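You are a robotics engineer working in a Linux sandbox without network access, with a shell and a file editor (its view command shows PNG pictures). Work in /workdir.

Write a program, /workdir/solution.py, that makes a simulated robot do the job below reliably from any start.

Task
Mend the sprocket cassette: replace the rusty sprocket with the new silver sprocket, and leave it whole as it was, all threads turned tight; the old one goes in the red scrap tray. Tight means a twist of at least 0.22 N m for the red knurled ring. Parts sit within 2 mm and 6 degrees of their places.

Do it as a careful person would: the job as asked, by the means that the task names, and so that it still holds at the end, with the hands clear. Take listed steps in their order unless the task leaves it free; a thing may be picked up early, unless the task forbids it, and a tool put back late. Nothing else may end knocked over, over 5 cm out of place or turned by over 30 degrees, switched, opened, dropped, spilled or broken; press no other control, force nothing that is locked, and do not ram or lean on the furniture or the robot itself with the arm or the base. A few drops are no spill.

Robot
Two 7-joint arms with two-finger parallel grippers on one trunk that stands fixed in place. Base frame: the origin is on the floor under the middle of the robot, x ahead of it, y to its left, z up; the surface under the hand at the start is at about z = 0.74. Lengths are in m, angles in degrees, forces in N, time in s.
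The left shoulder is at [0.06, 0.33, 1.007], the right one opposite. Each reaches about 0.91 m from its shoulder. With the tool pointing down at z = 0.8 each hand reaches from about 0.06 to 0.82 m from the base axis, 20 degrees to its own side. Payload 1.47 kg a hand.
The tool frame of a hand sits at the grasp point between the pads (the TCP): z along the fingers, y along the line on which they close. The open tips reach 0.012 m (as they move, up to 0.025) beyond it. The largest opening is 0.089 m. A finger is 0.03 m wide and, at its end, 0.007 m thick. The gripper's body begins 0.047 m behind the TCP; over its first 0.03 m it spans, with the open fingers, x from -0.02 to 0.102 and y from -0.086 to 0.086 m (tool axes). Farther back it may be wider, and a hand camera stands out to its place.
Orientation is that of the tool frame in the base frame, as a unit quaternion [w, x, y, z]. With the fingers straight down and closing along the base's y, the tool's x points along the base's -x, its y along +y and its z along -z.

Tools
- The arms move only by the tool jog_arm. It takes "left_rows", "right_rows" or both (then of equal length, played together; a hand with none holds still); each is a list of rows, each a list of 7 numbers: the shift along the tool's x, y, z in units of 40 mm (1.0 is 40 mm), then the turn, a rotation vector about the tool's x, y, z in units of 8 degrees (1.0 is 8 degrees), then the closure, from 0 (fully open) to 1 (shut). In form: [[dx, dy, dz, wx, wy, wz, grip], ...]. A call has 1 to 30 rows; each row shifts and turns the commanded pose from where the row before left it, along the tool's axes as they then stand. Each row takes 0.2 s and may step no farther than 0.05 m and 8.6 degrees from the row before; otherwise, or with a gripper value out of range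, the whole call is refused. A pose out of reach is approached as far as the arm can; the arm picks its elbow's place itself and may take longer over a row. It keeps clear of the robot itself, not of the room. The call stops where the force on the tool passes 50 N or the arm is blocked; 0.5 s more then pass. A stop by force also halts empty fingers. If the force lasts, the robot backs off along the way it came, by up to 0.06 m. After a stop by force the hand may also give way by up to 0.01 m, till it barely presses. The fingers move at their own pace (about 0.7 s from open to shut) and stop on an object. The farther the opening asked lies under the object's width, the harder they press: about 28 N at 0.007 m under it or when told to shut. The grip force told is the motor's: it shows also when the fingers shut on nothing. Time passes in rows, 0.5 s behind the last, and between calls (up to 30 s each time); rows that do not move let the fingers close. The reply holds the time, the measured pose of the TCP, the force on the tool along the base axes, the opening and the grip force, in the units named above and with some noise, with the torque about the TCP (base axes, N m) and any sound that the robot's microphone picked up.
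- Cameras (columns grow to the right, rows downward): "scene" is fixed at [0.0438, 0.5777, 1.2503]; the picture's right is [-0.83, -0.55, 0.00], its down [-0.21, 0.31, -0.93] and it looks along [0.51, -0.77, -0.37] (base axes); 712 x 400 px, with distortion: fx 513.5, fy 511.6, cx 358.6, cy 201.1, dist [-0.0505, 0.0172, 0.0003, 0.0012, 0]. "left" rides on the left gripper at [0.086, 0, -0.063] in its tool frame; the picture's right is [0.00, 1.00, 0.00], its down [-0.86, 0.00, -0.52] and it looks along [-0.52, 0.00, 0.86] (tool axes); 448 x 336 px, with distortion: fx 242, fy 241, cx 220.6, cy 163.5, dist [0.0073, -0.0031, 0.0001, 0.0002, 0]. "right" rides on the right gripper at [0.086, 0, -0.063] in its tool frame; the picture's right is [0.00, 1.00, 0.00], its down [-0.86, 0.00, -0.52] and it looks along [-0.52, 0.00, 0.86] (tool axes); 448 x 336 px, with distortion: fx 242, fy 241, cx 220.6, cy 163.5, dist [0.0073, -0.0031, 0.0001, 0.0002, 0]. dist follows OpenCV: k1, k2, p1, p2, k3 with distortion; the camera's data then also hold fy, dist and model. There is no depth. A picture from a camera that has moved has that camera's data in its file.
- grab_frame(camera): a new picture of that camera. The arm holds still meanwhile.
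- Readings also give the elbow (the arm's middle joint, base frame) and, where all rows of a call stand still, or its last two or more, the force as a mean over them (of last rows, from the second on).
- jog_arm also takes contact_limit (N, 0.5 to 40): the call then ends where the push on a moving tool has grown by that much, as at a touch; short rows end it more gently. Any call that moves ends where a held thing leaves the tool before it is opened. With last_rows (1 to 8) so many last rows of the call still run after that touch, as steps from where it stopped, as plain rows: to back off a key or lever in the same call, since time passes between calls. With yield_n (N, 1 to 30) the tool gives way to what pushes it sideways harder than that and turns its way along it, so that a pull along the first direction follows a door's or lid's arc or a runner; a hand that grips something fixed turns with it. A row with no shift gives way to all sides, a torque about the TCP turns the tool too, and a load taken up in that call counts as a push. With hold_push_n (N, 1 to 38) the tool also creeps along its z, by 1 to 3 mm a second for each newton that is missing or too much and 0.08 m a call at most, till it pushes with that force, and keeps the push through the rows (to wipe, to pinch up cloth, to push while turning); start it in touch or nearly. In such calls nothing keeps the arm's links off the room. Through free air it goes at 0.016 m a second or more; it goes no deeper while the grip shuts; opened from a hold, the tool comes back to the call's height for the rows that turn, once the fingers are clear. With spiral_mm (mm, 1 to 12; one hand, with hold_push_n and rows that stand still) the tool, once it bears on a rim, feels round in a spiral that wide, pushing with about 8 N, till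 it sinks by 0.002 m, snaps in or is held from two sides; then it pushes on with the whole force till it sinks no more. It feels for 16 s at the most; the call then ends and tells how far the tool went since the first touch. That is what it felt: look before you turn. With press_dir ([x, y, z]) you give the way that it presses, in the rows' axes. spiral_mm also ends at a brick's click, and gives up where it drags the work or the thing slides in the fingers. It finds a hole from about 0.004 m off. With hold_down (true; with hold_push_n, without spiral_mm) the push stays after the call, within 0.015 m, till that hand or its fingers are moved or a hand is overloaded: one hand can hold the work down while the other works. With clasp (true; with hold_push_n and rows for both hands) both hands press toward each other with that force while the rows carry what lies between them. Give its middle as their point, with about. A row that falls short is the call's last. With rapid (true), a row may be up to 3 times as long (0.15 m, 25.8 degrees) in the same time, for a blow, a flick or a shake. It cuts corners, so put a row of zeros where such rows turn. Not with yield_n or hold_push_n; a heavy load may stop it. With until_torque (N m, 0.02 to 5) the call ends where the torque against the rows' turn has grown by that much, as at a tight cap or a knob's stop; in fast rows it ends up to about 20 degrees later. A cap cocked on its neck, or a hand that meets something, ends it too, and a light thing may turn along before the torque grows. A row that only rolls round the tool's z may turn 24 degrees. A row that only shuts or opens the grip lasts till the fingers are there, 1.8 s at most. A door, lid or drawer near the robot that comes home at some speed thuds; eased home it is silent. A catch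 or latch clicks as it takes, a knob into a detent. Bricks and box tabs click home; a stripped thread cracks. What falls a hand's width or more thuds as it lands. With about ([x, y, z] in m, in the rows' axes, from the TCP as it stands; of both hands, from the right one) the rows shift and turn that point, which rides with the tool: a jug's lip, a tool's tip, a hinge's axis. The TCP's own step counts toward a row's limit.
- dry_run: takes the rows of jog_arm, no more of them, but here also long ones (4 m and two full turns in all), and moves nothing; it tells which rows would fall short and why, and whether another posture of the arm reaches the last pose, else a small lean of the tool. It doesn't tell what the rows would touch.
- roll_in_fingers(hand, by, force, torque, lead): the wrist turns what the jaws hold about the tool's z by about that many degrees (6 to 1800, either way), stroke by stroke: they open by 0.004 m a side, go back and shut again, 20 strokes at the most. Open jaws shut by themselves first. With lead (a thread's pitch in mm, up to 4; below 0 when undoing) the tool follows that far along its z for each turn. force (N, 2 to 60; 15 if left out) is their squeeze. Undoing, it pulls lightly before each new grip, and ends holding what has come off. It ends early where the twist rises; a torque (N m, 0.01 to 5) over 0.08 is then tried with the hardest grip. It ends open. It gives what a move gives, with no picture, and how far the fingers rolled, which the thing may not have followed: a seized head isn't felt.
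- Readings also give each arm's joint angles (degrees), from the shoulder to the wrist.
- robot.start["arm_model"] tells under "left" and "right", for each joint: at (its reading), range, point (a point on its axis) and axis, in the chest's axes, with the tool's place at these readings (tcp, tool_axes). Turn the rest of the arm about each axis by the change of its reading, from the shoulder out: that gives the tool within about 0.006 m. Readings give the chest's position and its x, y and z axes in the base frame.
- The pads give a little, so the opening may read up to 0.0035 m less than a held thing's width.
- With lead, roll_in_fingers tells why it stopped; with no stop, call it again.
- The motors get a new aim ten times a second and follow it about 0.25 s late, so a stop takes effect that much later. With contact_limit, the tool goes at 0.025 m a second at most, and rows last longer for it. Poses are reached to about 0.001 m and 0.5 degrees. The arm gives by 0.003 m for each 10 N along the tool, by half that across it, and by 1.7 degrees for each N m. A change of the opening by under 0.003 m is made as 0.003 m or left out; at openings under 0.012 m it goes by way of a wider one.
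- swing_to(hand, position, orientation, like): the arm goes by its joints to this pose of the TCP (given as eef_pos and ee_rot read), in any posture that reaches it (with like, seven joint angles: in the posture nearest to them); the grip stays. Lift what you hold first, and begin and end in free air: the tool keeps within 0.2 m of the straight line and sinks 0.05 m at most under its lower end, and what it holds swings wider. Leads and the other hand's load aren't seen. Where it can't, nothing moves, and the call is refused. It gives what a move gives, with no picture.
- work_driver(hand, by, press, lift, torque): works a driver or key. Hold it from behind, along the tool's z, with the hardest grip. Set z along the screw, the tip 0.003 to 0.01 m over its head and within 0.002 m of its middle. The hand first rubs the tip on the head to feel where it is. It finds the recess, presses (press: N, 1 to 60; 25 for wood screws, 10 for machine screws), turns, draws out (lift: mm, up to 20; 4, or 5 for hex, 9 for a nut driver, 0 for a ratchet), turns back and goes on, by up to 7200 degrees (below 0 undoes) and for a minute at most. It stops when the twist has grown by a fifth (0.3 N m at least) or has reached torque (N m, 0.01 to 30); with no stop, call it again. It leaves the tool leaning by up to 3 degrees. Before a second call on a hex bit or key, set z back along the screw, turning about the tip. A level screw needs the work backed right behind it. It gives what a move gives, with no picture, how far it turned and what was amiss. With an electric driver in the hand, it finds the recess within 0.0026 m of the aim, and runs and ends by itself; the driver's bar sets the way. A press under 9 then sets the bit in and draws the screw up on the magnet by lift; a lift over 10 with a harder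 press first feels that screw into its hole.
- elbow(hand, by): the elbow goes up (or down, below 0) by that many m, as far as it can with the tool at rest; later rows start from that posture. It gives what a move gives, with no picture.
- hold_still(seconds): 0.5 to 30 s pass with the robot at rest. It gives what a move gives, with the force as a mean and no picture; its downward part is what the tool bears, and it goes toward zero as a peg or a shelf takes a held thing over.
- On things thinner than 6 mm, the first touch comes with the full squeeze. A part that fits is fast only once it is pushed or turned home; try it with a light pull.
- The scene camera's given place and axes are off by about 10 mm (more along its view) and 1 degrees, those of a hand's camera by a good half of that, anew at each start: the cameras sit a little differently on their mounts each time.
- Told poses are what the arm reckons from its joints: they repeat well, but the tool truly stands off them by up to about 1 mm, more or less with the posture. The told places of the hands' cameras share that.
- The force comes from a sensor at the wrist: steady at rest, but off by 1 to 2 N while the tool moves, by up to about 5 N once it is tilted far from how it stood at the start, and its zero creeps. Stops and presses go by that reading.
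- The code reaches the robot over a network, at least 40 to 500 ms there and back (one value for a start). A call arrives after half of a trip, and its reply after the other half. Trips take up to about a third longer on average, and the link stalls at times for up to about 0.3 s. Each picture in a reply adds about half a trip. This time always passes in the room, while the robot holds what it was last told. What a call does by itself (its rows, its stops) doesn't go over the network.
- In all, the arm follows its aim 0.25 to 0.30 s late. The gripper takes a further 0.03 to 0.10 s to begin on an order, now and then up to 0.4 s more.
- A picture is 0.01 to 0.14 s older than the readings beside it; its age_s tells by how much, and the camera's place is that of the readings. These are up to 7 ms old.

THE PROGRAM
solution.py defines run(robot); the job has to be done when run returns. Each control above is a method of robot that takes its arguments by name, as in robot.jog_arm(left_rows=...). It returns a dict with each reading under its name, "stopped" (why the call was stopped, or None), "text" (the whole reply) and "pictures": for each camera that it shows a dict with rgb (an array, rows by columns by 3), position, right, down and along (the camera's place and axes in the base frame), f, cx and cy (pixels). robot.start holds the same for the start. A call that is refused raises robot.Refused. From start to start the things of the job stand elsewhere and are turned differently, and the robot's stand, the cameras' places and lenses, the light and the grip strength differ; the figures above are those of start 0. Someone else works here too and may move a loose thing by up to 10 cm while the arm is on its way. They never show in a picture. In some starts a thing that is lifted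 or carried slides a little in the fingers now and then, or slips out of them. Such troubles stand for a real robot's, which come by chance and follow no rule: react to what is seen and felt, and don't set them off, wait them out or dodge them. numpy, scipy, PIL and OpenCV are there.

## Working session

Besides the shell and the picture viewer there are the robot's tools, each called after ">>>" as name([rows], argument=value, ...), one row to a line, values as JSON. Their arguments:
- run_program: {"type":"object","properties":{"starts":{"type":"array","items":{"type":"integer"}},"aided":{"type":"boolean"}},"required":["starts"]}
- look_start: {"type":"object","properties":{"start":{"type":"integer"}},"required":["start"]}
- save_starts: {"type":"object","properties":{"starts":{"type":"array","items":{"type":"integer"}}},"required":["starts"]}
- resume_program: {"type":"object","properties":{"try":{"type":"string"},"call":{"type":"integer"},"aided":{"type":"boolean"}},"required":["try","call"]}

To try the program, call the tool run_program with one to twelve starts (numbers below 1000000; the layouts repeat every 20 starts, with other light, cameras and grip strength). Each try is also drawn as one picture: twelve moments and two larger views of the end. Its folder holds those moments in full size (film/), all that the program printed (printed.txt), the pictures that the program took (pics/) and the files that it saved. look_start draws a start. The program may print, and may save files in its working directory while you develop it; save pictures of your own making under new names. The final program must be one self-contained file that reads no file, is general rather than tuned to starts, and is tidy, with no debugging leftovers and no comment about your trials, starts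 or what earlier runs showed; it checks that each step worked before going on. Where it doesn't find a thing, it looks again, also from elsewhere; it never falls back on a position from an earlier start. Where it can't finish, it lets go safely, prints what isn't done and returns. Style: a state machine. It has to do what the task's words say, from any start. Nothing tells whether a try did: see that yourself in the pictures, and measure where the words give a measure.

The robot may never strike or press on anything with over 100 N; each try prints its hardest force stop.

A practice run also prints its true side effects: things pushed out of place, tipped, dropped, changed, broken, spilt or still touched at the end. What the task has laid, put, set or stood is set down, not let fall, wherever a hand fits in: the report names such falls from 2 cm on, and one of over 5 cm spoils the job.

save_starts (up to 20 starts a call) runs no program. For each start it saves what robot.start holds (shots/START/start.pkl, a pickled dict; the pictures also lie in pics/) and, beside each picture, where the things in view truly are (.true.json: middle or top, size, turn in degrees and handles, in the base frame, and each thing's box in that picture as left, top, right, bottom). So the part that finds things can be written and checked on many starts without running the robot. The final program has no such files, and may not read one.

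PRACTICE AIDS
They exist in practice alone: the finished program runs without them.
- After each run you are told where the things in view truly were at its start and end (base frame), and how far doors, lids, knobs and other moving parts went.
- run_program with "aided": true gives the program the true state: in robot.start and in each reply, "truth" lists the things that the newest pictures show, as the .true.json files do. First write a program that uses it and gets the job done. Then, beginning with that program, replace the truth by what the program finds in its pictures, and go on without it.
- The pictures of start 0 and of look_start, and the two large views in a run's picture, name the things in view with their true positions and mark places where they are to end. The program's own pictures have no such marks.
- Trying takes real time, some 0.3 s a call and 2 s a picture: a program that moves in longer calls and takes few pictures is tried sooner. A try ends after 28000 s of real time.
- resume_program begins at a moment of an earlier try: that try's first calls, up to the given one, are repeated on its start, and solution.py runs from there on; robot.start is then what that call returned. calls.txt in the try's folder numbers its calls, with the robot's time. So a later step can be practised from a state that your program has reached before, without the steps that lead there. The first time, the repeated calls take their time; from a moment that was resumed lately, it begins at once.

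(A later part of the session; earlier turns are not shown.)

```bash
cd /workdir/dev; cat p5_job.py
```

```text
# ---------------------------------------------------------------- the job

class Repair:
    """A state machine: each state does one step, checks it and returns the next state."""

    def __init__(self, robot):
        self.robot = robot
        self.arms = [Arm(robot, "left"), Arm(robot, "right")]
        self.main = self.arm = None     # the arm that works at the hub; the arm now at work
        self.ring = Ring()
        self.black = Sprocket("black sprocket", "grey", 12, 0.0261, -0.008)
        self.gold = Sprocket("gold sprocket", "gold", 13, 0.0282, -0.013)
        self.rusty = Sprocket("rusty sprocket", "brown", 14, 0.0300, -0.018, WORN_TOOTH)
        self.silver = Sprocket("silver sprocket", "grey", 14, 0.0302, -0.018)
        self.largest = Sprocket("largest sprocket", "grey", 24, 0.0502, -0.0373)
        self.stack = [self.rusty, self.gold, self.black, self.ring]
        self.goal = [self.silver, self.gold, self.black, self.ring]
        self.part = None                # the part that the present step is about
        self.fallen = None              # a part that has slipped out of the fingers
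        self.hub, self.top = None, TABLE_Z - TABLE
        self.clues = []                 # (teeth, turn) of the sprockets as they sat on the hub
        self.tray = None                # its middle and the way of its long side
        self.floor, self.bare = None, None
        self.scrapped = self.threaded = self.tight = False
        self.visits = Counter()

    def run(self):
        state = self.choose
        while state:
            log_state(self, state)  #DBG
            try:
                state = state()
            except Lost as trouble:
                print(trouble)
                state = self.note_loss
            except (Trouble, self.robot.Refused) as trouble:
                print(trouble)
                state = self.choose
            if state not in (None, self.choose, self.give_up):
                self.visits[state.__name__, self.part] += 1
                if self.visits[state.__name__, self.part] > 8:
                    state = self.give_up

    def attempt(self, state):
        """How often this state has been entered before, for the present part."""
        return self.visits[state.__name__, self.part] - 1

    def choose(self):
        """Decide from what is where on the next step."""
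        if self.hub is None:
            return self.find_cassette
        if not self.main.calibrated:
            return self.measure_cassette
        if self.tray is None:
            return self.survey
        wanted = self.goal[len(self.stack)] if self.scrapped and len(self.stack) < len(self.goal) else None
        if self.arm.load:
            self.part = self.arm.load
            if self.part is self.rusty and self.reaches(self.arm, self.tray[0]):
                return self.scrap
            return self.fit if self.part is wanted and self.arm is self.main else self.lay_down
        if self.fallen:
            self.part = self.fallen
            return self.fetch
        if self.rusty in self.stack:
            self.part = self.stack[-1]
            return self.unscrew if self.part is self.ring else self.pull
        if wanted or not self.scrapped:
            self.part = wanted or self.rusty
            return self.fetch
        self.part = self.ring
        return self.screw_down if not self.threaded else self.tighten if not self.tight else self.finish

    # ------------------------------------------------------------ getting about

    @property
    def table(self):
        return self.top + TABLE

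    @property
    def high(self):
        return self.top + OVER_AXLE

    def reaches(self, arm, place):
        return arm.ceiling(place) > self.table + 0.13

    def other(self, arm):
        return self.arms[arm is self.arms[0]]

    def use(self, arm):
        """Let this arm work, with the other out of the way."""
        if arm is not self.arm:
            self.stow(self.other(arm))
            self.arm = arm
        return arm

    def stow(self, arm):
        arm.rise(self.high)
        arm.move(np.array([0.30, 0.40 * arm.sign, 1.12]), 40 * arm.sign)

    def travel(self, place, yaw):
        """Go up over the axle's height, across, and down."""
        arm = self.arm
        if apart(arm.place, place) > 0.02 or abs(arm.yaw - yaw) > 12:
            arm.rise(self.high)
            arm.move(at(place, max(place[2], self.high)), yaw, stride=0.03)
        if abs(arm.place[2] - place[2]) > 0.003 or apart(arm.place, place) > 0.003 or abs(arm.yaw - yaw) > 2:
            arm.move(place, yaw, stride=0.03)

    def in_range(self, place, yaw):
        return float(np.clip(yaw, *self.arm.yaw_range(place)))

    def clearance(self, place, yaw):
        """The room between the cassette and the hand that works down at the table."""
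        x, y, _ = tool_axes(yaw).T @ at(self.hub - place[:2], 0.0)
        wrist = math.hypot(x, y) - 0.05
        fingers = math.hypot(max(abs(x) - 0.025, 0), max(abs(y) - 0.088, 0))
        camera = math.hypot(max(-x, x - 0.125, 0), max(abs(y) - 0.035, 0))
        return min(wrist, fingers, camera) - self.largest.radius

    def best_yaw(self, place, dislike=lambda yaw: 0):
        """A yaw for work at the table: clear of the cassette, with the camera on the robot's side."""
        low, high = self.arm.yaw_range(place)

        def cost(yaw):
            return (1000 * max(0, 0.035 - self.clearance(place, yaw)) + 0.03 * abs(wrap(yaw))
                    + max(0, abs(wrap(yaw)) - 95) + 0.01 * abs(yaw - self.arm.yaw) + dislike(yaw))

        return min(np.arange(low - 10, high + 10, 2.0), key=cost)

    def lookouts(self, first=None):
        """Views of the table from high up, each from another place."""
        places = [] if first is None else [(min(first[0] - 0.06, self.hub[0] - 0.1), first[1])]
        places += [(self.hub[0] - back, self.hub[1] + aside) for back in (0.15, 0.27) for aside in (0, 0.17, -0.17)]
        for x, y in places:
            place = self.arm.nearest((max(x, 0.28), y, self.table + 0.28))
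            self.travel(place, self.in_range(place, 0.0))
            yield self.arm.look(past_load=True)

    # ------------------------------------------------------------ finding things

    def first_views(self):
        """What the hands' cameras show at the start; after a failure, new pictures from elsewhere."""
        attempt = self.attempt(self.find_cassette)
        for arm in self.arms:
            if attempt:
                place = (0.25 + 0.08 * (attempt % 3), (0.05 + 0.1 * (attempt % 2)) * arm.sign, self.table + 0.34)
                self.use(arm).move(np.array(place), 20 * arm.sign)
                yield arm.look()
            else:
                yield arm.view(self.robot.start["pictures"][arm.side])

    def find_cassette(self):
        """Look for the red ring over a toothed cone, then make sure of it from above."""
        grid, score = Grid((0.55, 0.0), 0.45, 0.0015), 0
        for view in self.first_views():
            red = cv2.dilate(np.maximum(self.ring.match(view, grid, self.top)[0], 0), np.ones((7, 7)))
            teeth = self.largest.match(view, grid, self.top + self.largest.seat)[0]
            score = score + cv2.dilate(red * (teeth + 0.1), np.ones((11, 11)))
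        for _ in range(3):
            guess = grid.place(peak(score))
            score[grid.distance(guess) < 0.05] = 0
            arm = self.use(min(self.arms, key=lambda a: apart(a.shoulder, guess)))
            place = arm.nearest(at(guess - [0.03, 0], self.table + 0.31))
            arm.move(place, self.in_range(place, 0.0))
            view = arm.look()
            ring = self.ring.find(view, guess, 0.04, [self.top], z_spread=8.0)
            if ring and self.largest.find(view, ring.place, 0.015, [ring.place[2] + self.largest.seat], z_spread=8.0):
                log("   guess", guess, "ring", ring.place, ring.quality)  #DBG
                self.hub, self.main = ring.place[:2], arm
                return self.choose
        raise Trouble("the cassette is not in sight")

    def measure_cassette(self):
        """Look at the cassette from all round, to place both it and the camera, and feel its height."""
        arm, views = self.use(self.main), []
        arm.open()
        low, high = arm.yaw_range(self.hub)
        yaws = np.linspace(low, high, 4)[::arm.sign]
        for back, z, yaw in [(0.05, 0.09, yaws[0])] + [(0, 0.04, yaw) for yaw in yaws] + [(0.05, 0.065, yaws[3])]:
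            if abs(yaw - arm.yaw) > 45:
                arm.twist(yaw - arm.yaw)
            arm.move(arm.nearest(at(self.hub - [back, 0], self.top + z)), yaw)
            views.append(arm.look())

        def stack():
            return [(part, self.top + part.seat) for part in (self.ring, self.largest)]

        _, self.hub, _ = calibrate(views, stack(), self.hub)
        self.travel(at(self.hub, self.high), yaws[3])
        top = arm.touch(self.ring, at(self.hub, self.top), slack=0.008)
        arm.rise(self.high)
        if abs(top - self.top) > 0.0075:
            raise Trouble("the ring is not at the height at which it was seen")
        self.top = top
        arm.mount, self.hub, turns = calibrate(views, stack(), self.hub)
        arm.calibrated = True
        self.clues.append((self.largest.teeth, turns[1]))
        log("   hub", self.hub * 1000, "top", self.top * 1000, "phase", turns[1])  #DBG
        return self.choose

    def survey(self):
        """Before anything is taken apart: find the tray, the new sprocket and room to lay things down."""
        self.arm.open()
        tray = None
        for view in self.lookouts():
            self.map_table(view)
            found = find_tray(view, self.hub, self.table)
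            if found and (found[2] or not tray):
                tray = found[:2]
            self.silver.seen = self.silver.seen or self.find_loose(self.silver, view, self.hub, 0.4)
            if tray and self.silver.seen and len(self.free_spots([self.main])) >= 3:
                self.tray = tray
                log("   tray", tray, "silver", self.silver.seen.place)  #DBG
                return self.choose
        raise Trouble("the scrap tray, the silver sprocket or room on the table is not in sight")

    def find_loose(self, part, view, around, within):
        heights = [self.table + part.height, self.top + BOARD + part.height, self.top + PEG_TOP]
        if part.seen:
            heights = [part.seen.place[2]] + [z for z in heights if abs(z - part.seen.place[2]) > 0.005]
        elif part is self.silver:
            heights.reverse()
        for z in heights:
            seen = part.find(view, around, within, [z])
            if seen and seen.quality > 0.5:
                return seen
        return None

    def map_table(self, view):
        if self.bare is None:
            self.floor = Grid(self.hub - [0.1, 0], 0.4, 0.004)
            self.bare = np.zeros(self.floor.x.shape, bool)
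        bare, _, self.arm.wood = bare_table(view, self.floor, self.table, self.arm.wood)
        self.bare |= bare

    def free_spots(self, arms):
        """Places on bare table, in front of the hub and as near to it as the hand has room for."""
        floor = self.floor
        room = cv2.distanceTransform(self.bare.astype(np.uint8), cv2.DIST_L2, 5) * floor.cell
        usable = (room > 0.05) & (floor.distance(self.hub) > 0.15) & (floor.x > 0.27) & (floor.x < self.hub[0])
        for arm in arms:
            usable &= floor.distance(arm.shoulder) < 0.67
        for part in self.goal + [self.rusty]:
            if part.seen:
                usable &= floor.distance(part.seen.place) > 0.09
        cost, spots = floor.distance(self.hub) + 4 * np.maximum(0.07 - room, 0), []
        while usable.any() and len(spots) < 3:
            spots.append(floor.place(peak(np.where(usable, -cost, -np.inf))))
            usable &= floor.distance(spots[-1]) > 0.09
        return spots

    def hub_yaw(self):
        """The turn of the splines: of those that the largest sprocket allows, the one that fits the rest."""
        teeth, yaw = self.clues[0]
        return max(yaw + np.arange(teeth) * 360 / teeth,
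                   key=lambda turn: sum(math.cos(math.radians(n * (turn - seen))) for n, seen in self.clues))

    def feel_top(self, part, expected=0.0, slack=0.004):
        """How far the top of the stack stands over the seat of this part."""
        arm = self.use(self.main)
        if arm.load:
            arm.open(part.width + 0.012)
        if apart(arm.place, self.hub) > 0.006:
            self.travel(at(self.hub, self.high), self.in_range(self.hub, arm.yaw))
        return arm.touch(part, at(self.hub, self.top + part.seat + expected), slack=slack) - self.top - part.seat

    # ------------------------------------------------------------ the ring

    def regrip_ring(self, yaw):
        """Let go of the ring, turn the wrist back and grip it again, just over the black sprocket."""
        arm, ring = self.main, self.ring
        arm.open(ring.width + 0.011)
        if abs(yaw - arm.yaw) > 20:
            arm.twist(yaw - arm.yaw)
        arm.move(at(self.hub, self.top - 0.005 + fingertips(ring.width)), yaw, stride=0.004)
        arm.grip(ring, Sighting(at(self.hub, self.top + RING_FREE), np.eye(3)))

    def unscrew(self):
        """Undo the ring stroke by stroke till it follows a light pull."""
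        arm, ring = self.main, self.ring
        risen = self.feel_top(ring, RING_FREE / 2, slack=0.006)
        for stroke in range(12):
            self.regrip_ring(arm.yaw_range(self.hub)[0])
            if stroke == 0:
                arm.twist(45, stride=5)
            angle = arm.yaw_range(self.hub)[1] - arm.yaw
            arm.twist(angle, PITCH * angle / 360)
            risen += PITCH * 2 * WRIST_ROLL / 360
            if risen > RING_FREE - 0.001:
                arm.grasp = Sighting(at(self.hub, self.top + RING_FREE), np.eye(3)).within(arm.place, arm.axes)
                if not arm.feel(-0.012, limit=6.0):
                    self.stack.remove(ring)
                    arm.rise(self.high + 0.005)
                    arm.inspect_load()
                    return self.choose
        arm.open(ring.width + 0.012)
        raise Trouble("the ring does not come off")

    def screw_down(self):
        """Turn the ring on till it meets the sprockets. If it jams or does not catch, take it off again."""
        arm, ring = self.main, self.ring
        over, jams = self.feel_top(ring, RING_FREE / 2, slack=0.006), 0
        for stroke in range(14):
            self.regrip_ring(arm.yaw_range(self.hub)[1])
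            angle = arm.yaw_range(self.hub)[0] - arm.yaw
            stopped = arm.twist(angle, PITCH * angle / 360, until_torque=0.15)
            if stopped or stroke == 2:
                over = self.feel_top(ring, over / 2, slack=over / 2 + 0.003)
                self.threaded = stopped and over < 0.0008
                if self.threaded:
                    return self.choose
                jams += stopped
                if jams > 1 or not stopped and over > RING_FREE - 0.0007:
                    break
        print("the ring does not run down its thread")
        return self.unscrew

    def tighten(self):
        """Turn the ring on in small steps till the wrist feels, twice over, well more than the twist asked for."""
        arm, ring = self.main, self.ring
        self.feel_top(ring)
        zero = arm.mean_twist(3)
        self.regrip_ring(sum(arm.yaw_range(self.hub)) / 2 + 60)
        for _ in range(48):
            arm.twist(-2.5)
            if all(arm.mean_twist(readings) - zero > 1.25 * TIGHT for readings in (2, 6)):
                self.tight = True
                break
            log("   twist", arm.yaw, arm.torque[2] - zero)  #DBG
        if self.feel_top(ring) > 0.0008:
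            self.threaded = self.tight = False
        if not self.tight:
            raise Trouble("the ring is not tight yet")
        return self.choose

    # ------------------------------------------------------------ parts off the hub and onto it

    def pull(self):
        """Draw the top sprocket off the hub."""
        arm, part = self.use(self.main), self.part
        yaw = part.grip_yaw(self.hub_yaw(), self.in_range(self.hub, 0.0) + 25 * arm.sign)
        self.travel(at(self.hub, self.high), yaw)
        over = self.feel_top(part)
        if not -0.002 < over < 0.004:
            raise Trouble(f"the {part.name} is not on top of the stack")
        self.lift_off(part, over)
        if arm.inspect_load() and part.home_yaw is None:
            part.home_yaw = arm.held().yaw
            self.clues += [(part.teeth, part.home_yaw), (SPLINES, part.home_yaw)]
            log("   hub yaw", self.hub_yaw())  #DBG
        return self.choose

    def lift_off(self, part, over):
        arm = self.main
        arm.take(part, Sighting(at(self.hub, self.top + part.seat + over), turn_z(self.seat_yaw(part))))
        if arm.feel(part.seat - HUB_RIM - 0.008, limit=15.0):
            arm.open(part.width + 0.012)
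            raise Trouble(f"the {part.name} sticks on the hub")
        self.stack.remove(part)
        arm.rise(self.high)

    def seat_yaw(self, part):
        """The turn that fits the splines and is nearest to how the part sat before."""
        yaw = self.hub_yaw()
        return yaw if part.home_yaw is None else part.home_yaw + wrap(yaw - part.home_yaw, 360 / SPLINES)

    def fitting_yaw(self, nudge=0.0):
        """The hand's yaw at which the held part fits the splines, if the wrist allows just as it sat before."""
        arm, part = self.main, self.main.load
        if part is self.ring:
            return self.in_range(self.hub, arm.yaw)
        low, high = arm.yaw_range(self.hub)
        same = arm.yaw + wrap(self.seat_yaw(part) + nudge - arm.held().yaw)
        skips = sorted(range(-12, 13), key=lambda k: (k % SPLINES != 0, abs(k)))
        return next(yaw for yaw in same + np.array(skips) * 360 / SPLINES if low - 25 <= yaw <= high + 25)

    def fit(self):
        """Lower the held part onto the hub, let go, and feel that it lies where it should."""
        arm, part = self.main, self.part
        rest = RING_FREE if part is self.ring else 0.0

        def short():
            return arm.held().place[2] - (self.top + part.seat + rest)

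        for nudge in (0.0, 0.0, 2.9, -2.9):
            self.travel(at(self.hub, self.high + 0.003), self.fitting_yaw())
            if not arm.inspect_load() or arm.held().tilt > 5:
                print(f"the {part.name} sits askew in the fingers")
                return self.lay_down
            yaw = self.fitting_yaw(nudge)
            clear = part.seat + rest if part is self.ring else HUB_RIM + part.height
            place = at(self.hub, self.top + clear + 0.004) - tool_axes(yaw) @ arm.grasp.place
            arm.move(at(place, arm.aim[2]), yaw)
            arm.move(place, yaw, stride=0.01)
            log("   aim error", (arm.place - place) * 1000, arm.yaw - yaw)  #DBG
            arm.feel(short() + 0.004, limit=3.0)
            log("   lowered", part.name, nudge, "short", short() * 1000)  #DBG
            if short() > 0.001:
                arm.press()
                log("   pressed", short() * 1000)  #DBG
            if short() > 0.0018:
                arm.press(spiral_mm=4)
                log("   spiralled", short() * 1000, (arm.place - place) * 1000)  #DBG
            if short() < 0.003:
                break
            arm.feel(-0.008, limit=15.0)
        else:
            print(f"the {part.name} does not go onto the hub")
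            return self.lay_down
        self.stack.append(part)
        over = self.feel_top(part, rest)
        if abs(over - rest) > 0.0012:
            self.lift_off(part, over)
            raise Trouble(f"the {part.name} does not lie on its seat")
        return self.choose

    # ------------------------------------------------------------ at the table

    def note_loss(self):
        """Open the empty hand. A part that had left the hub has to be looked for."""
        arm = self.arm
        part = arm.load
        arm.open()
        if part not in self.stack:
            self.fallen, part.oriented = part, False
            part.seen = None
        arm.look()  #DBG
        self.robot.grab_frame(camera="scene")  #DBG
        return self.choose

    def search(self, part):
        """Look for a part that is not where it was: on the hub, if it fell, and all over the table."""
        last = self.arm.place if part.seen is None else part.seen.place
        part.seen, part.oriented = None, False
        if part is self.fallen and self.arm is self.main:
            self.travel(at(self.hub, self.high + 0.01), self.in_range(self.hub, 0.0))
            heights = self.top + np.array([part.seat, HUB_RIM + part.height, RING_FREE + 0.008])
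            part.seen = part.find(self.arm.look(), self.hub, 0.025, heights, z_spread=6.0, tilt_spread=10.0)
            log("   on hub", part.seen and (part.seen.place, part.seen.tilt, part.seen.quality))  #DBG
        views = self.lookouts(last)
        while part.seen is None:
            view = next(views, None)
            if view is None:
                raise Trouble(f"the {part.name} is not in sight")
            part.seen = self.find_loose(part, view, self.hub, 0.45)

    def arm_for(self, part):
        """The arm to pick a part up with: the one that can take it to its goal, if that reaches it."""
        arm = self.main if part is not self.rusty or self.reaches(self.main, self.tray[0]) else self.other(self.main)
        for arm in (arm, self.other(arm)):
            if self.reaches(arm, part.seen.place):
                return self.use(arm)
        raise Trouble(f"the {part.name} lies out of reach")

    def fetch(self):
        """Pick a loose part up."""
        part = self.part
        self.arm.open()
        if part.seen is None:
            self.search(part)
        arm = self.arm_for(part)
        arm.open()
        if not arm.calibrated:
            self.measure_camera(part)
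        place = part.seen.place

        def dislike(yaw):
            """The wrist should be able to give a sprocket the turn that it had in the cassette."""
            if arm is not self.main or part in (self.ring, self.rusty) or not part.oriented:
                return 0
            low, high = arm.yaw_range(self.hub)
            yaw += wrap(self.seat_yaw(part) - part.seen.yaw)
            return 8 * all(not low - 10 < yaw + whole < high + 10 for whole in (-360, 0, 360))

        yaw = self.best_yaw(place, dislike)
        self.travel(place + [0, 0, 0.07], yaw)
        view = arm.look()
        seen = self.find_loose(part, view, place, 0.015)
        if seen is None:
            self.search(part)
            return self.choose
        part.seen = seen = part.orient(view, seen, part.seen.yaw if part.oriented else None)
        log("   seen", part.name, seen.place * 1000, seen.yaw, seen.tilt, seen.quality)  #DBG
        if not part.oriented:
            part.oriented = True
            if dislike(yaw):
                return self.choose
        top = arm.touch(part, seen.place, part.grip_yaw(seen.yaw, yaw))
        if abs(top - seen.place[2]) > 0.003:
            arm.rise(top + 0.07)
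            raise Trouble(f"the {part.name} is not where it was seen")
        arm.take(part, Sighting(seen.at_height(top, view.eye).place, turn_z(seen.yaw)))
        part.seen = self.fallen = None
        arm.feel(-0.012, limit=15.0)
        arm.rise(top + 0.06)
        arm.inspect_load()
        return self.choose

    def measure_camera(self, part):
        """Calibrate the helping arm's camera on a loose part."""
        arm, views, place = self.arm, [], part.seen.place
        low, high = arm.yaw_range(place)
        yaws = np.linspace(max(low, -100), min(high, 100), 3)
        arm.rise(self.high)
        for back, z, yaw in [(0.06, 0.2, yaws[0])] + [(0, 0.14, yaw) for yaw in yaws] + [(0.05, 0.16, yaws[2])]:
            arm.move(arm.nearest(place + [-back, 0, z]), yaw)
            views.append(arm.look())
        try:
            arm.mount, axis, _ = calibrate(views, [(part, place[2])], place)
        except Trouble:
            self.search(part)
            raise
        arm.calibrated, part.seen.place = True, at(axis, place[2])

    def put(self, floor):
        """Set the held part down on a surface at that height, draw the hand back and look at it."""
        arm, part = self.arm, self.arm.load
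        above = arm.place[2]
        arm.move(arm.aim - [0, 0, arm.held().place[2] - part.height - floor - 0.018], stride=0.02)
        arm.feel(0.026)
        seen = arm.held()
        log("   put", part.name, "over floor", (seen.place[2] - part.height - floor) * 1000, arm.force)  #DBG
        if abs(seen.place[2] - part.height - floor) > 0.006 + part.radius * math.sin(math.radians(seen.tilt)):
            arm.rise(above)
            raise Trouble(f"the {part.name} does not come down where it should")
        arm.open(part.width + 0.009)
        part.seen, part.oriented = Sighting(at(seen.place, floor + part.height), turn_z(seen.yaw)), True
        arm.move(part.seen.place + [0, 0, 0.07], stride=0.01)
        view = arm.look()
        seen = part.find(view, part.seen.place, 0.015, [part.seen.place[2]], part.seen)
        log("   lies", seen and (seen.place * 1000, seen.yaw, seen.tilt, seen.quality), "expected", part.seen.place * 1000, part.seen.yaw)  #DBG
        return view, seen

    def lay_down(self):
        """Lay the held part on bare table, where the arm that needs it next can reach it."""
        arm, part = self.arm, self.part
        arms = self.arms if part is self.rusty or arm is not self.main else [arm]
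        if not self.free_spots(arms):
            self.bare[:] = False
            for view in self.lookouts():
                self.map_table(view)
                if self.free_spots(arms):
                    break
            else:
                raise Trouble("there is no room on the table")
        spot = self.free_spots(arms)[0]
        self.travel(at(spot, self.table + 0.125), self.best_yaw(spot))
        patch = Grid(spot, 0.045, 0.003)
        bare, seen, _ = bare_table(arm.look(past_load=True), patch, self.table, arm.wood)
        log("   spot", spot, "seen", seen.mean(), "not bare", (seen & ~bare).mean())  #DBG
        if (seen & ~bare & (patch.distance(spot) < 0.045)).mean() > 0.03:
            self.bare[:] = False
            raise Trouble("something lies on the chosen spot")
        self.put(self.table)
        return self.choose

    def scrap(self):
        """Set the rusty sprocket down in the middle of the tray."""
        arm = self.arm
        for height in (0.2, 0.13):
            middle, way = self.tray
            yaw = self.best_yaw(middle, lambda yaw: 6 * math.cos(math.radians(yaw - way)) ** 2)
            self.travel(at(middle, self.table + height), yaw)
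            found = find_tray(arm.look(past_load=True), middle, self.table)
            log("   tray", found)  #DBG
            if found is None:
                found = next(filter(None, (find_tray(v, self.hub, self.table) for v in self.lookouts())), None)
            if found is None:
                raise Trouble("the scrap tray is not in sight")
            if found[2] or apart(found[0], middle) > 0.025 or height > 0.15:
                self.tray = found[:2]
            if apart(self.tray[0], middle) > 0.02 or height > 0.15 and not found[2]:
                raise Trouble("the scrap tray is not where it was")
        arm.move(at(self.tray[0] + arm.place[:2] - arm.held().place[:2], arm.place[2]))
        view, seen = self.put(self.table + TRAY_FLOOR)
        if seen:
            round_it, visible = view.sample(view.project(circle(0.038) + at(seen.place, self.table + TRAY_FLOOR))[None])
            self.scrapped = (redness(round_it)[visible] > 0.4).mean() > 0.8
        if not self.scrapped:
            raise Trouble("the rusty sprocket is not seen in the tray")
        return self.choose

    # ------------------------------------------------------------ the end

    def finish(self):
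        self.stow(self.main)
        print("The cassette is mended and the rusty sprocket lies in the scrap tray.")
        return None

    def give_up(self):
        """Set down what is held, take the hand away and tell what is left to do."""
        arm = self.arm
        for step in (self.lay_down, lambda: self.put(self.table), None):
            try:
                if step is None:
                    arm.open()
                    self.stow(arm)
                elif arm.load and arm.load not in self.stack:
                    self.part = arm.load
                    step()
            except (Trouble, self.robot.Refused) as trouble:
                print(trouble)
        left = ["the rusty sprocket is not in the scrap tray"] * (not self.scrapped)
        left += [f"the {part.name} is not on the hub" for part in self.goal if part not in self.stack]
        left += ["the ring is not tightened"] * (not self.tight)
        print("Not done: " + "; ".join(left or ["the hand is not clear"]) + ".")
        return None


def run(robot):
    Repair(robot).run()
```

```bash
cd /workdir/dev; cat p1_vision.py p2_outline.py
```

```text
# ---------------------------------------------------------------- pictures

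def turn_z(degrees):
    c, s = math.cos(math.radians(degrees)), math.sin(math.radians(degrees))
    return np.array([[c, -s, 0.0], [s, c, 0.0], [0.0, 0.0, 1.0]])


def turn_about(vector):
    """Rotation matrix of a rotation vector in degrees."""
    return cv2.Rodrigues(np.radians(np.asarray(vector, float)))[0]


def wrap(angle, period=360.0):
    return (angle + period / 2) % period - period / 2


def at(place, z):
    return np.array([place[0], place[1], z], float)


def apart(a, b):
    return math.hypot(a[0] - b[0], a[1] - b[1])


class View:
    """A picture with its camera. `mount` (turn in degrees, shift in mm) corrects the told camera."""

    def __init__(self, picture, mount):
        self.rgb = np.asarray(picture["rgb"], np.float32)
        self.smooth = cv2.GaussianBlur(self.rgb, (0, 0), 0.7)
        self.told_eye = np.asarray(picture["position"], float)
        self.told_axes = np.array([picture[k] for k in ("right", "down", "along")], float)
        self.focal = np.array([picture["f"], picture.get("fy", picture["f"])], float)
        self.middle = np.array([picture["cx"], picture["cy"]], float)
        self.dist = np.asarray(picture.get("dist", np.zeros(5)), float)
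        self.clear = np.ones(self.rgb.shape[:2], np.uint8)
        self.set_mount(mount)

    def set_mount(self, mount):
        self.axes = turn_about(mount[:3]) @ self.told_axes
        self.eye = self.told_eye + self.told_axes.T @ np.asarray(mount[3:]) / 1000

    def project(self, points):
        q = (np.asarray(points, float) - self.eye) @ self.axes.T
        depth = np.maximum(q[..., 2], 1e-3)
        x, y = np.clip(q[..., 0] / depth, -2, 2), np.clip(q[..., 1] / depth, -2, 2)
        k1, k2, p1, p2, k3 = self.dist
        r2 = x * x + y * y
        gain = 1 + r2 * (k1 + r2 * (k2 + r2 * k3))
        u = x * gain + 2 * p1 * x * y + p2 * (r2 + 2 * x * x)
        v = y * gain + p1 * (r2 + 2 * y * y) + 2 * p2 * x * y
        return np.stack([u, v], -1) * self.focal + self.middle

    def hide(self, corners, grow=0):
        """Mark the outline of a convex body as not to be looked at."""
        hull = cv2.convexHull(np.round(self.project(corners)).astype(np.int32))
        cv2.fillConvexPoly(self.clear, hull, 0)
        if grow:
            cv2.polylines(self.clear, [hull], True, 0, 2 * grow)

    def sample(self, pixels):
        """Colours at a 2-d array of pixels, and which of them are in sight."""
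        pixels = pixels.astype(np.float32)
        colours = cv2.remap(self.smooth, pixels[..., 0], pixels[..., 1], cv2.INTER_CUBIC,
                            borderMode=cv2.BORDER_REPLICATE)
        seen = cv2.remap(self.clear, pixels[..., 0], pixels[..., 1], cv2.INTER_NEAREST)
        return colours, seen > 0

    def plan(self, grid, z):
        """The picture laid out on the level plane at height z."""
        return self.sample(self.project(grid.points(z)))


class Grid:
    """A square raster on a level plane: rows run along x, columns along y."""

    def __init__(self, middle, half, cell):
        steps = np.arange(-round(half / cell), round(half / cell) + 1) * cell
        self.cell = cell
        self.x, self.y = np.meshgrid(middle[0] + steps, middle[1] + steps, indexing="ij")

    def points(self, z):
        return np.stack([self.x, self.y, np.full_like(self.x, z)], -1)

    def place(self, index):
        return np.array([self.x[index], self.y[index]])

    def distance(self, place):
        return np.hypot(self.x - place[0], self.y - place[1])

    def polar(self, radius):
        """Radius and angle of the cells of a filter kernel."""
        steps = np.arange(-math.ceil(radius / self.cell), math.ceil(radius / self.cell) + 1) * self.cell
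        x, y = np.meshgrid(steps, steps, indexing="ij")
        return np.hypot(x, y), np.arctan2(y, x)

    def mean(self, image, inner, outer):
        """Mean of the image over an annulus round each cell."""
        r, _ = self.polar(outer)
        kernel = ((r >= inner) & (r <= outer)).astype(np.float32)
        return correlate(image, kernel / kernel.sum())


def correlate(image, kernel):
    return cv2.filter2D(np.asarray(image, np.float32), -1, kernel.astype(np.float32),
                        borderType=cv2.BORDER_CONSTANT)


def peak(score):
    return np.unravel_index(np.argmax(score), score.shape)


def ramp(value, low, high):
    return np.clip((value - low) / (high - low), 0, 1)


def tones(rgb, gain):
    """Brightness and two hues. With a high `gain` on the hues, shadows count for little."""
    r, g, b = np.moveaxis(np.log(np.maximum(rgb, 0) + 15), -1, 0)
    return np.stack([63 * (r + g + b - 14), 78 * gain * (r - b), 45 * gain * (r - 2 * g + b)], -1)


def redness(rgb):
    r, g, b = np.moveaxis(rgb, -1, 0)
    return ramp((r - 2 * g + b) / (r + g + b + 20), 0.08, 0.22) * ramp((r - b) / (r + b + 20), 0.1, 0.2)

# ---------------------------------------------------------------- outlines of the parts

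def circle(radius, z=0.0, count=72):
    angle = np.arange(count) * 2 * math.pi / count
    return np.stack([radius * np.cos(angle), radius * np.sin(angle), np.full(count, z)], -1)


class Outline:
    """Rim of a part's top face in the part's own frame, and points on that face."""
    reaches = (3.5, 3.0, 2.5, 2.0, 1.5, 1.5)      # how many pixels off its edges are sought, round by round

    def __init__(self, rim, face):
        along = np.roll(rim, -1, 0) - np.roll(rim, 1, 0)
        self.rim, self.face, self.along = rim, face, along / np.linalg.norm(along, axis=1, keepdims=True)

    def walled(self, eye):
        """The points of the rim where the side wall shows from there."""
        sight = eye - self.rim
        return np.sum(sight * np.cross(self.along, [0.0, 0.0, 1.0]), 1) > 0.1 * np.abs(sight[:, 2])

    def showing(self, eye):
        """How much each point of the rim counts as an edge from there."""
        return 1.0 * ~self.walled(eye)

    def fitting(self, eye, inside, outside, colour):
        """How well the colours on the two sides of an edge suit each point of the rim."""
        return likeness(inside, colour)


class RedDrum(Outline):
    """Both ends of this part's wall show: red lies beyond the upper one, but not beyond its foot."""
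    reaches = (8.0, 6.0, 4.0, 3.0, 2.0, 1.5)

    def __init__(self, radius, wall):
        super().__init__(circle(radius, count=120), circle(0.8 * radius))
        self.rim, self.along = np.vstack([self.rim, self.rim - [0, 0, wall]]), np.vstack([self.along] * 2)
        self.foot = self.rim[:, 2] < 0

    def showing(self, eye):
        return np.where(self.walled(eye), 0.5, 1.0 * ~self.foot)

    def fitting(self, eye, inside, outside, colour):
        upper = likeness(inside, colour) * np.where(self.walled(eye)[:, None], redness(outside), 1.0)
        return np.where(self.foot[:, None], redness(inside) * (1 - redness(outside)), upper)


def toothed(teeth, radius, tooth):
    """Outline of a sprocket whose x axis runs through a gap between two teeth."""
    share, depth = np.array(tooth).T
    angle = np.linspace(0, 2 * math.pi, 200 * teeth + 1)
    r = radius - np.interp(np.abs(angle * teeth / (2 * math.pi) % 1 - 0.5), share, depth)
    x, y = r * np.cos(angle), r * np.sin(angle)
    length = np.r_[0, np.cumsum(np.hypot(np.diff(x), np.diff(y)))]
    marks = np.arange(24 * teeth) * length[-1] / (24 * teeth)
    rim = np.stack([np.interp(marks, length, x), np.interp(marks, length, y), np.zeros(len(marks))], -1)
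    return Outline(rim, circle(radius - depth[-1] - 0.0012))


class Edges:
    """The picture's edges that lie within `reach` pixels of an outline placed in the room."""

    def __init__(self, view, outline, place, axes, reach):
        face, seen = view.sample(view.project(outline.face @ axes.T + place)[None])
        colour = np.median(face[seen] if seen.any() else face[0], axis=0)
        points, eye = outline.rim, (view.eye - place) @ axes
        pixels = view.project(points @ axes.T + place)
        ahead = view.project((points + 1e-4 * outline.along) @ axes.T + place) - pixels
        normal = ahead[:, ::-1] * [-1, 1] / np.linalg.norm(ahead, axis=1, keepdims=True)

        steps = np.arange(-reach - 1.5, reach + 1.75, 0.5)
        profile, seen = view.sample(pixels[:, None] + steps[:, None] * normal[:, None])
        share = outline.showing(eye) * seen.all(1)
        slope = np.linalg.norm(profile[:, 4:-2] - profile[:, 2:-4], axis=2)
        fitting = outline.fitting(eye, profile[:, :-6], profile[:, 6:], colour)
        best = np.argmax(slope * fitting * np.exp(-0.5 * (steps[3:-3] / reach) ** 2), axis=1)
        row = np.arange(len(best))
        for _ in range(2):
            best = np.clip(best, 1, slope.shape[1] - 2)
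            best += np.argmax([slope[row, best + k] for k in (-1, 0, 1)], axis=0) - 1
        found = (best > 0) & (best < slope.shape[1] - 1)
        best = np.clip(best, 1, slope.shape[1] - 2)
        before, top, after = (slope[row, best + k] for k in (-1, 0, 1))
        offset = steps[best + 3] + 0.25 * np.clip((after - before) / np.maximum(2 * top - before - after, 1e-3), -1, 1)
        weight = share * ramp(top, 2.0, 10.0) * ramp(fitting[row, best], 0.05, 0.5)
        found &= weight > 0

        self.view, self.expected = view, share.sum()
        self.points, self.normal, self.weight = points[found], normal[found], weight[found]
        self.pixels = (pixels + offset[:, None] * normal)[found]

    def misses(self, place, axes):
        return np.sum((self.view.project(self.points @ axes.T + place) - self.pixels) * self.normal, 1)

    def agreement(self, place, axes):
        """Share of the outline in sight that an edge bears out."""
        return float(np.sum(self.weight * (np.abs(self.misses(place, axes)) < 0.6))) / max(self.expected, 40)


def likeness(rgb, colour):
    """1 where the hue is that of `colour` and the brightness not far from it."""
    total, wanted = rgb.sum(-1) + 60, colour.sum() + 60
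    tint = (colour + 20) / wanted
    hue = np.linalg.norm((rgb + 20) / total[..., None] - tint, axis=-1)
    hue /= 0.035 + 0.2 * np.linalg.norm(tint - 1 / 3)
    return np.exp(-0.5 * (hue ** 2 + (np.log(np.maximum(total, 1) / wanted) / 0.35) ** 2))


class Sighting:
    """Where a part is: the middle of its top face, its axes, and how well the picture agrees."""

    def __init__(self, place, axes, quality=0.0):
        self.place, self.axes, self.quality = np.asarray(place, float), axes, quality

    def carried(self, place, axes):
        """This pose, given in a frame that stands at `place` with `axes`, in the room."""
        return Sighting(place + axes @ self.place, axes @ self.axes, self.quality)

    def within(self, place, axes):
        """The reverse of `carried`."""
        return Sighting(axes.T @ (self.place - place), axes.T @ self.axes, self.quality)

    def at_height(self, z, eye):
        """The same, shifted along the line of sight from `eye`: that is where a picture tells least."""
        sight = self.place - eye
        return Sighting(eye + sight * (z - eye[2]) / sight[2], self.axes, self.quality)

    @property
    def yaw(self):
        return math.degrees(math.atan2(self.axes[1, 0] - self.axes[0, 1], self.axes[0, 0] + self.axes[1, 1]))

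    @property
    def tilt(self):
        return math.degrees(math.acos(min(1.0, self.axes[2, 2])))


def fit_outline(view, outline, guess, z_spread, tilt_spread):
    """Lay the outline on the picture's edges. The spreads (mm, degrees) say how sure the guess is."""
    spread = np.array([20, 20, z_spread, tilt_spread, tilt_spread, 20])

    def pose(x):
        return guess.place + x[:3] / 1000, turn_about(x[3:]) @ guess.axes

    x = np.zeros(6)
    for reach in outline.reaches:
        edges = Edges(view, outline, *pose(x), reach)
        miss = edges.misses(*pose(x))
        slopes = np.stack([(edges.misses(*pose(x + 0.01 * unit)) - miss) / 0.01 for unit in np.eye(6)], 1)
        step = np.zeros(6)
        for slack in np.geomspace(0.6 * reach, 0.25 * reach, 8):
            pull = slopes.T * 0.5 * edges.weight / (slack ** 2 + (miss + slopes @ step) ** 2)
            step = -np.linalg.solve(pull @ slopes + np.diag(spread ** -2.0), pull @ miss + x / spread ** 2)
        x += step
    return Sighting(*pose(x), edges.agreement(*pose(x)))
```

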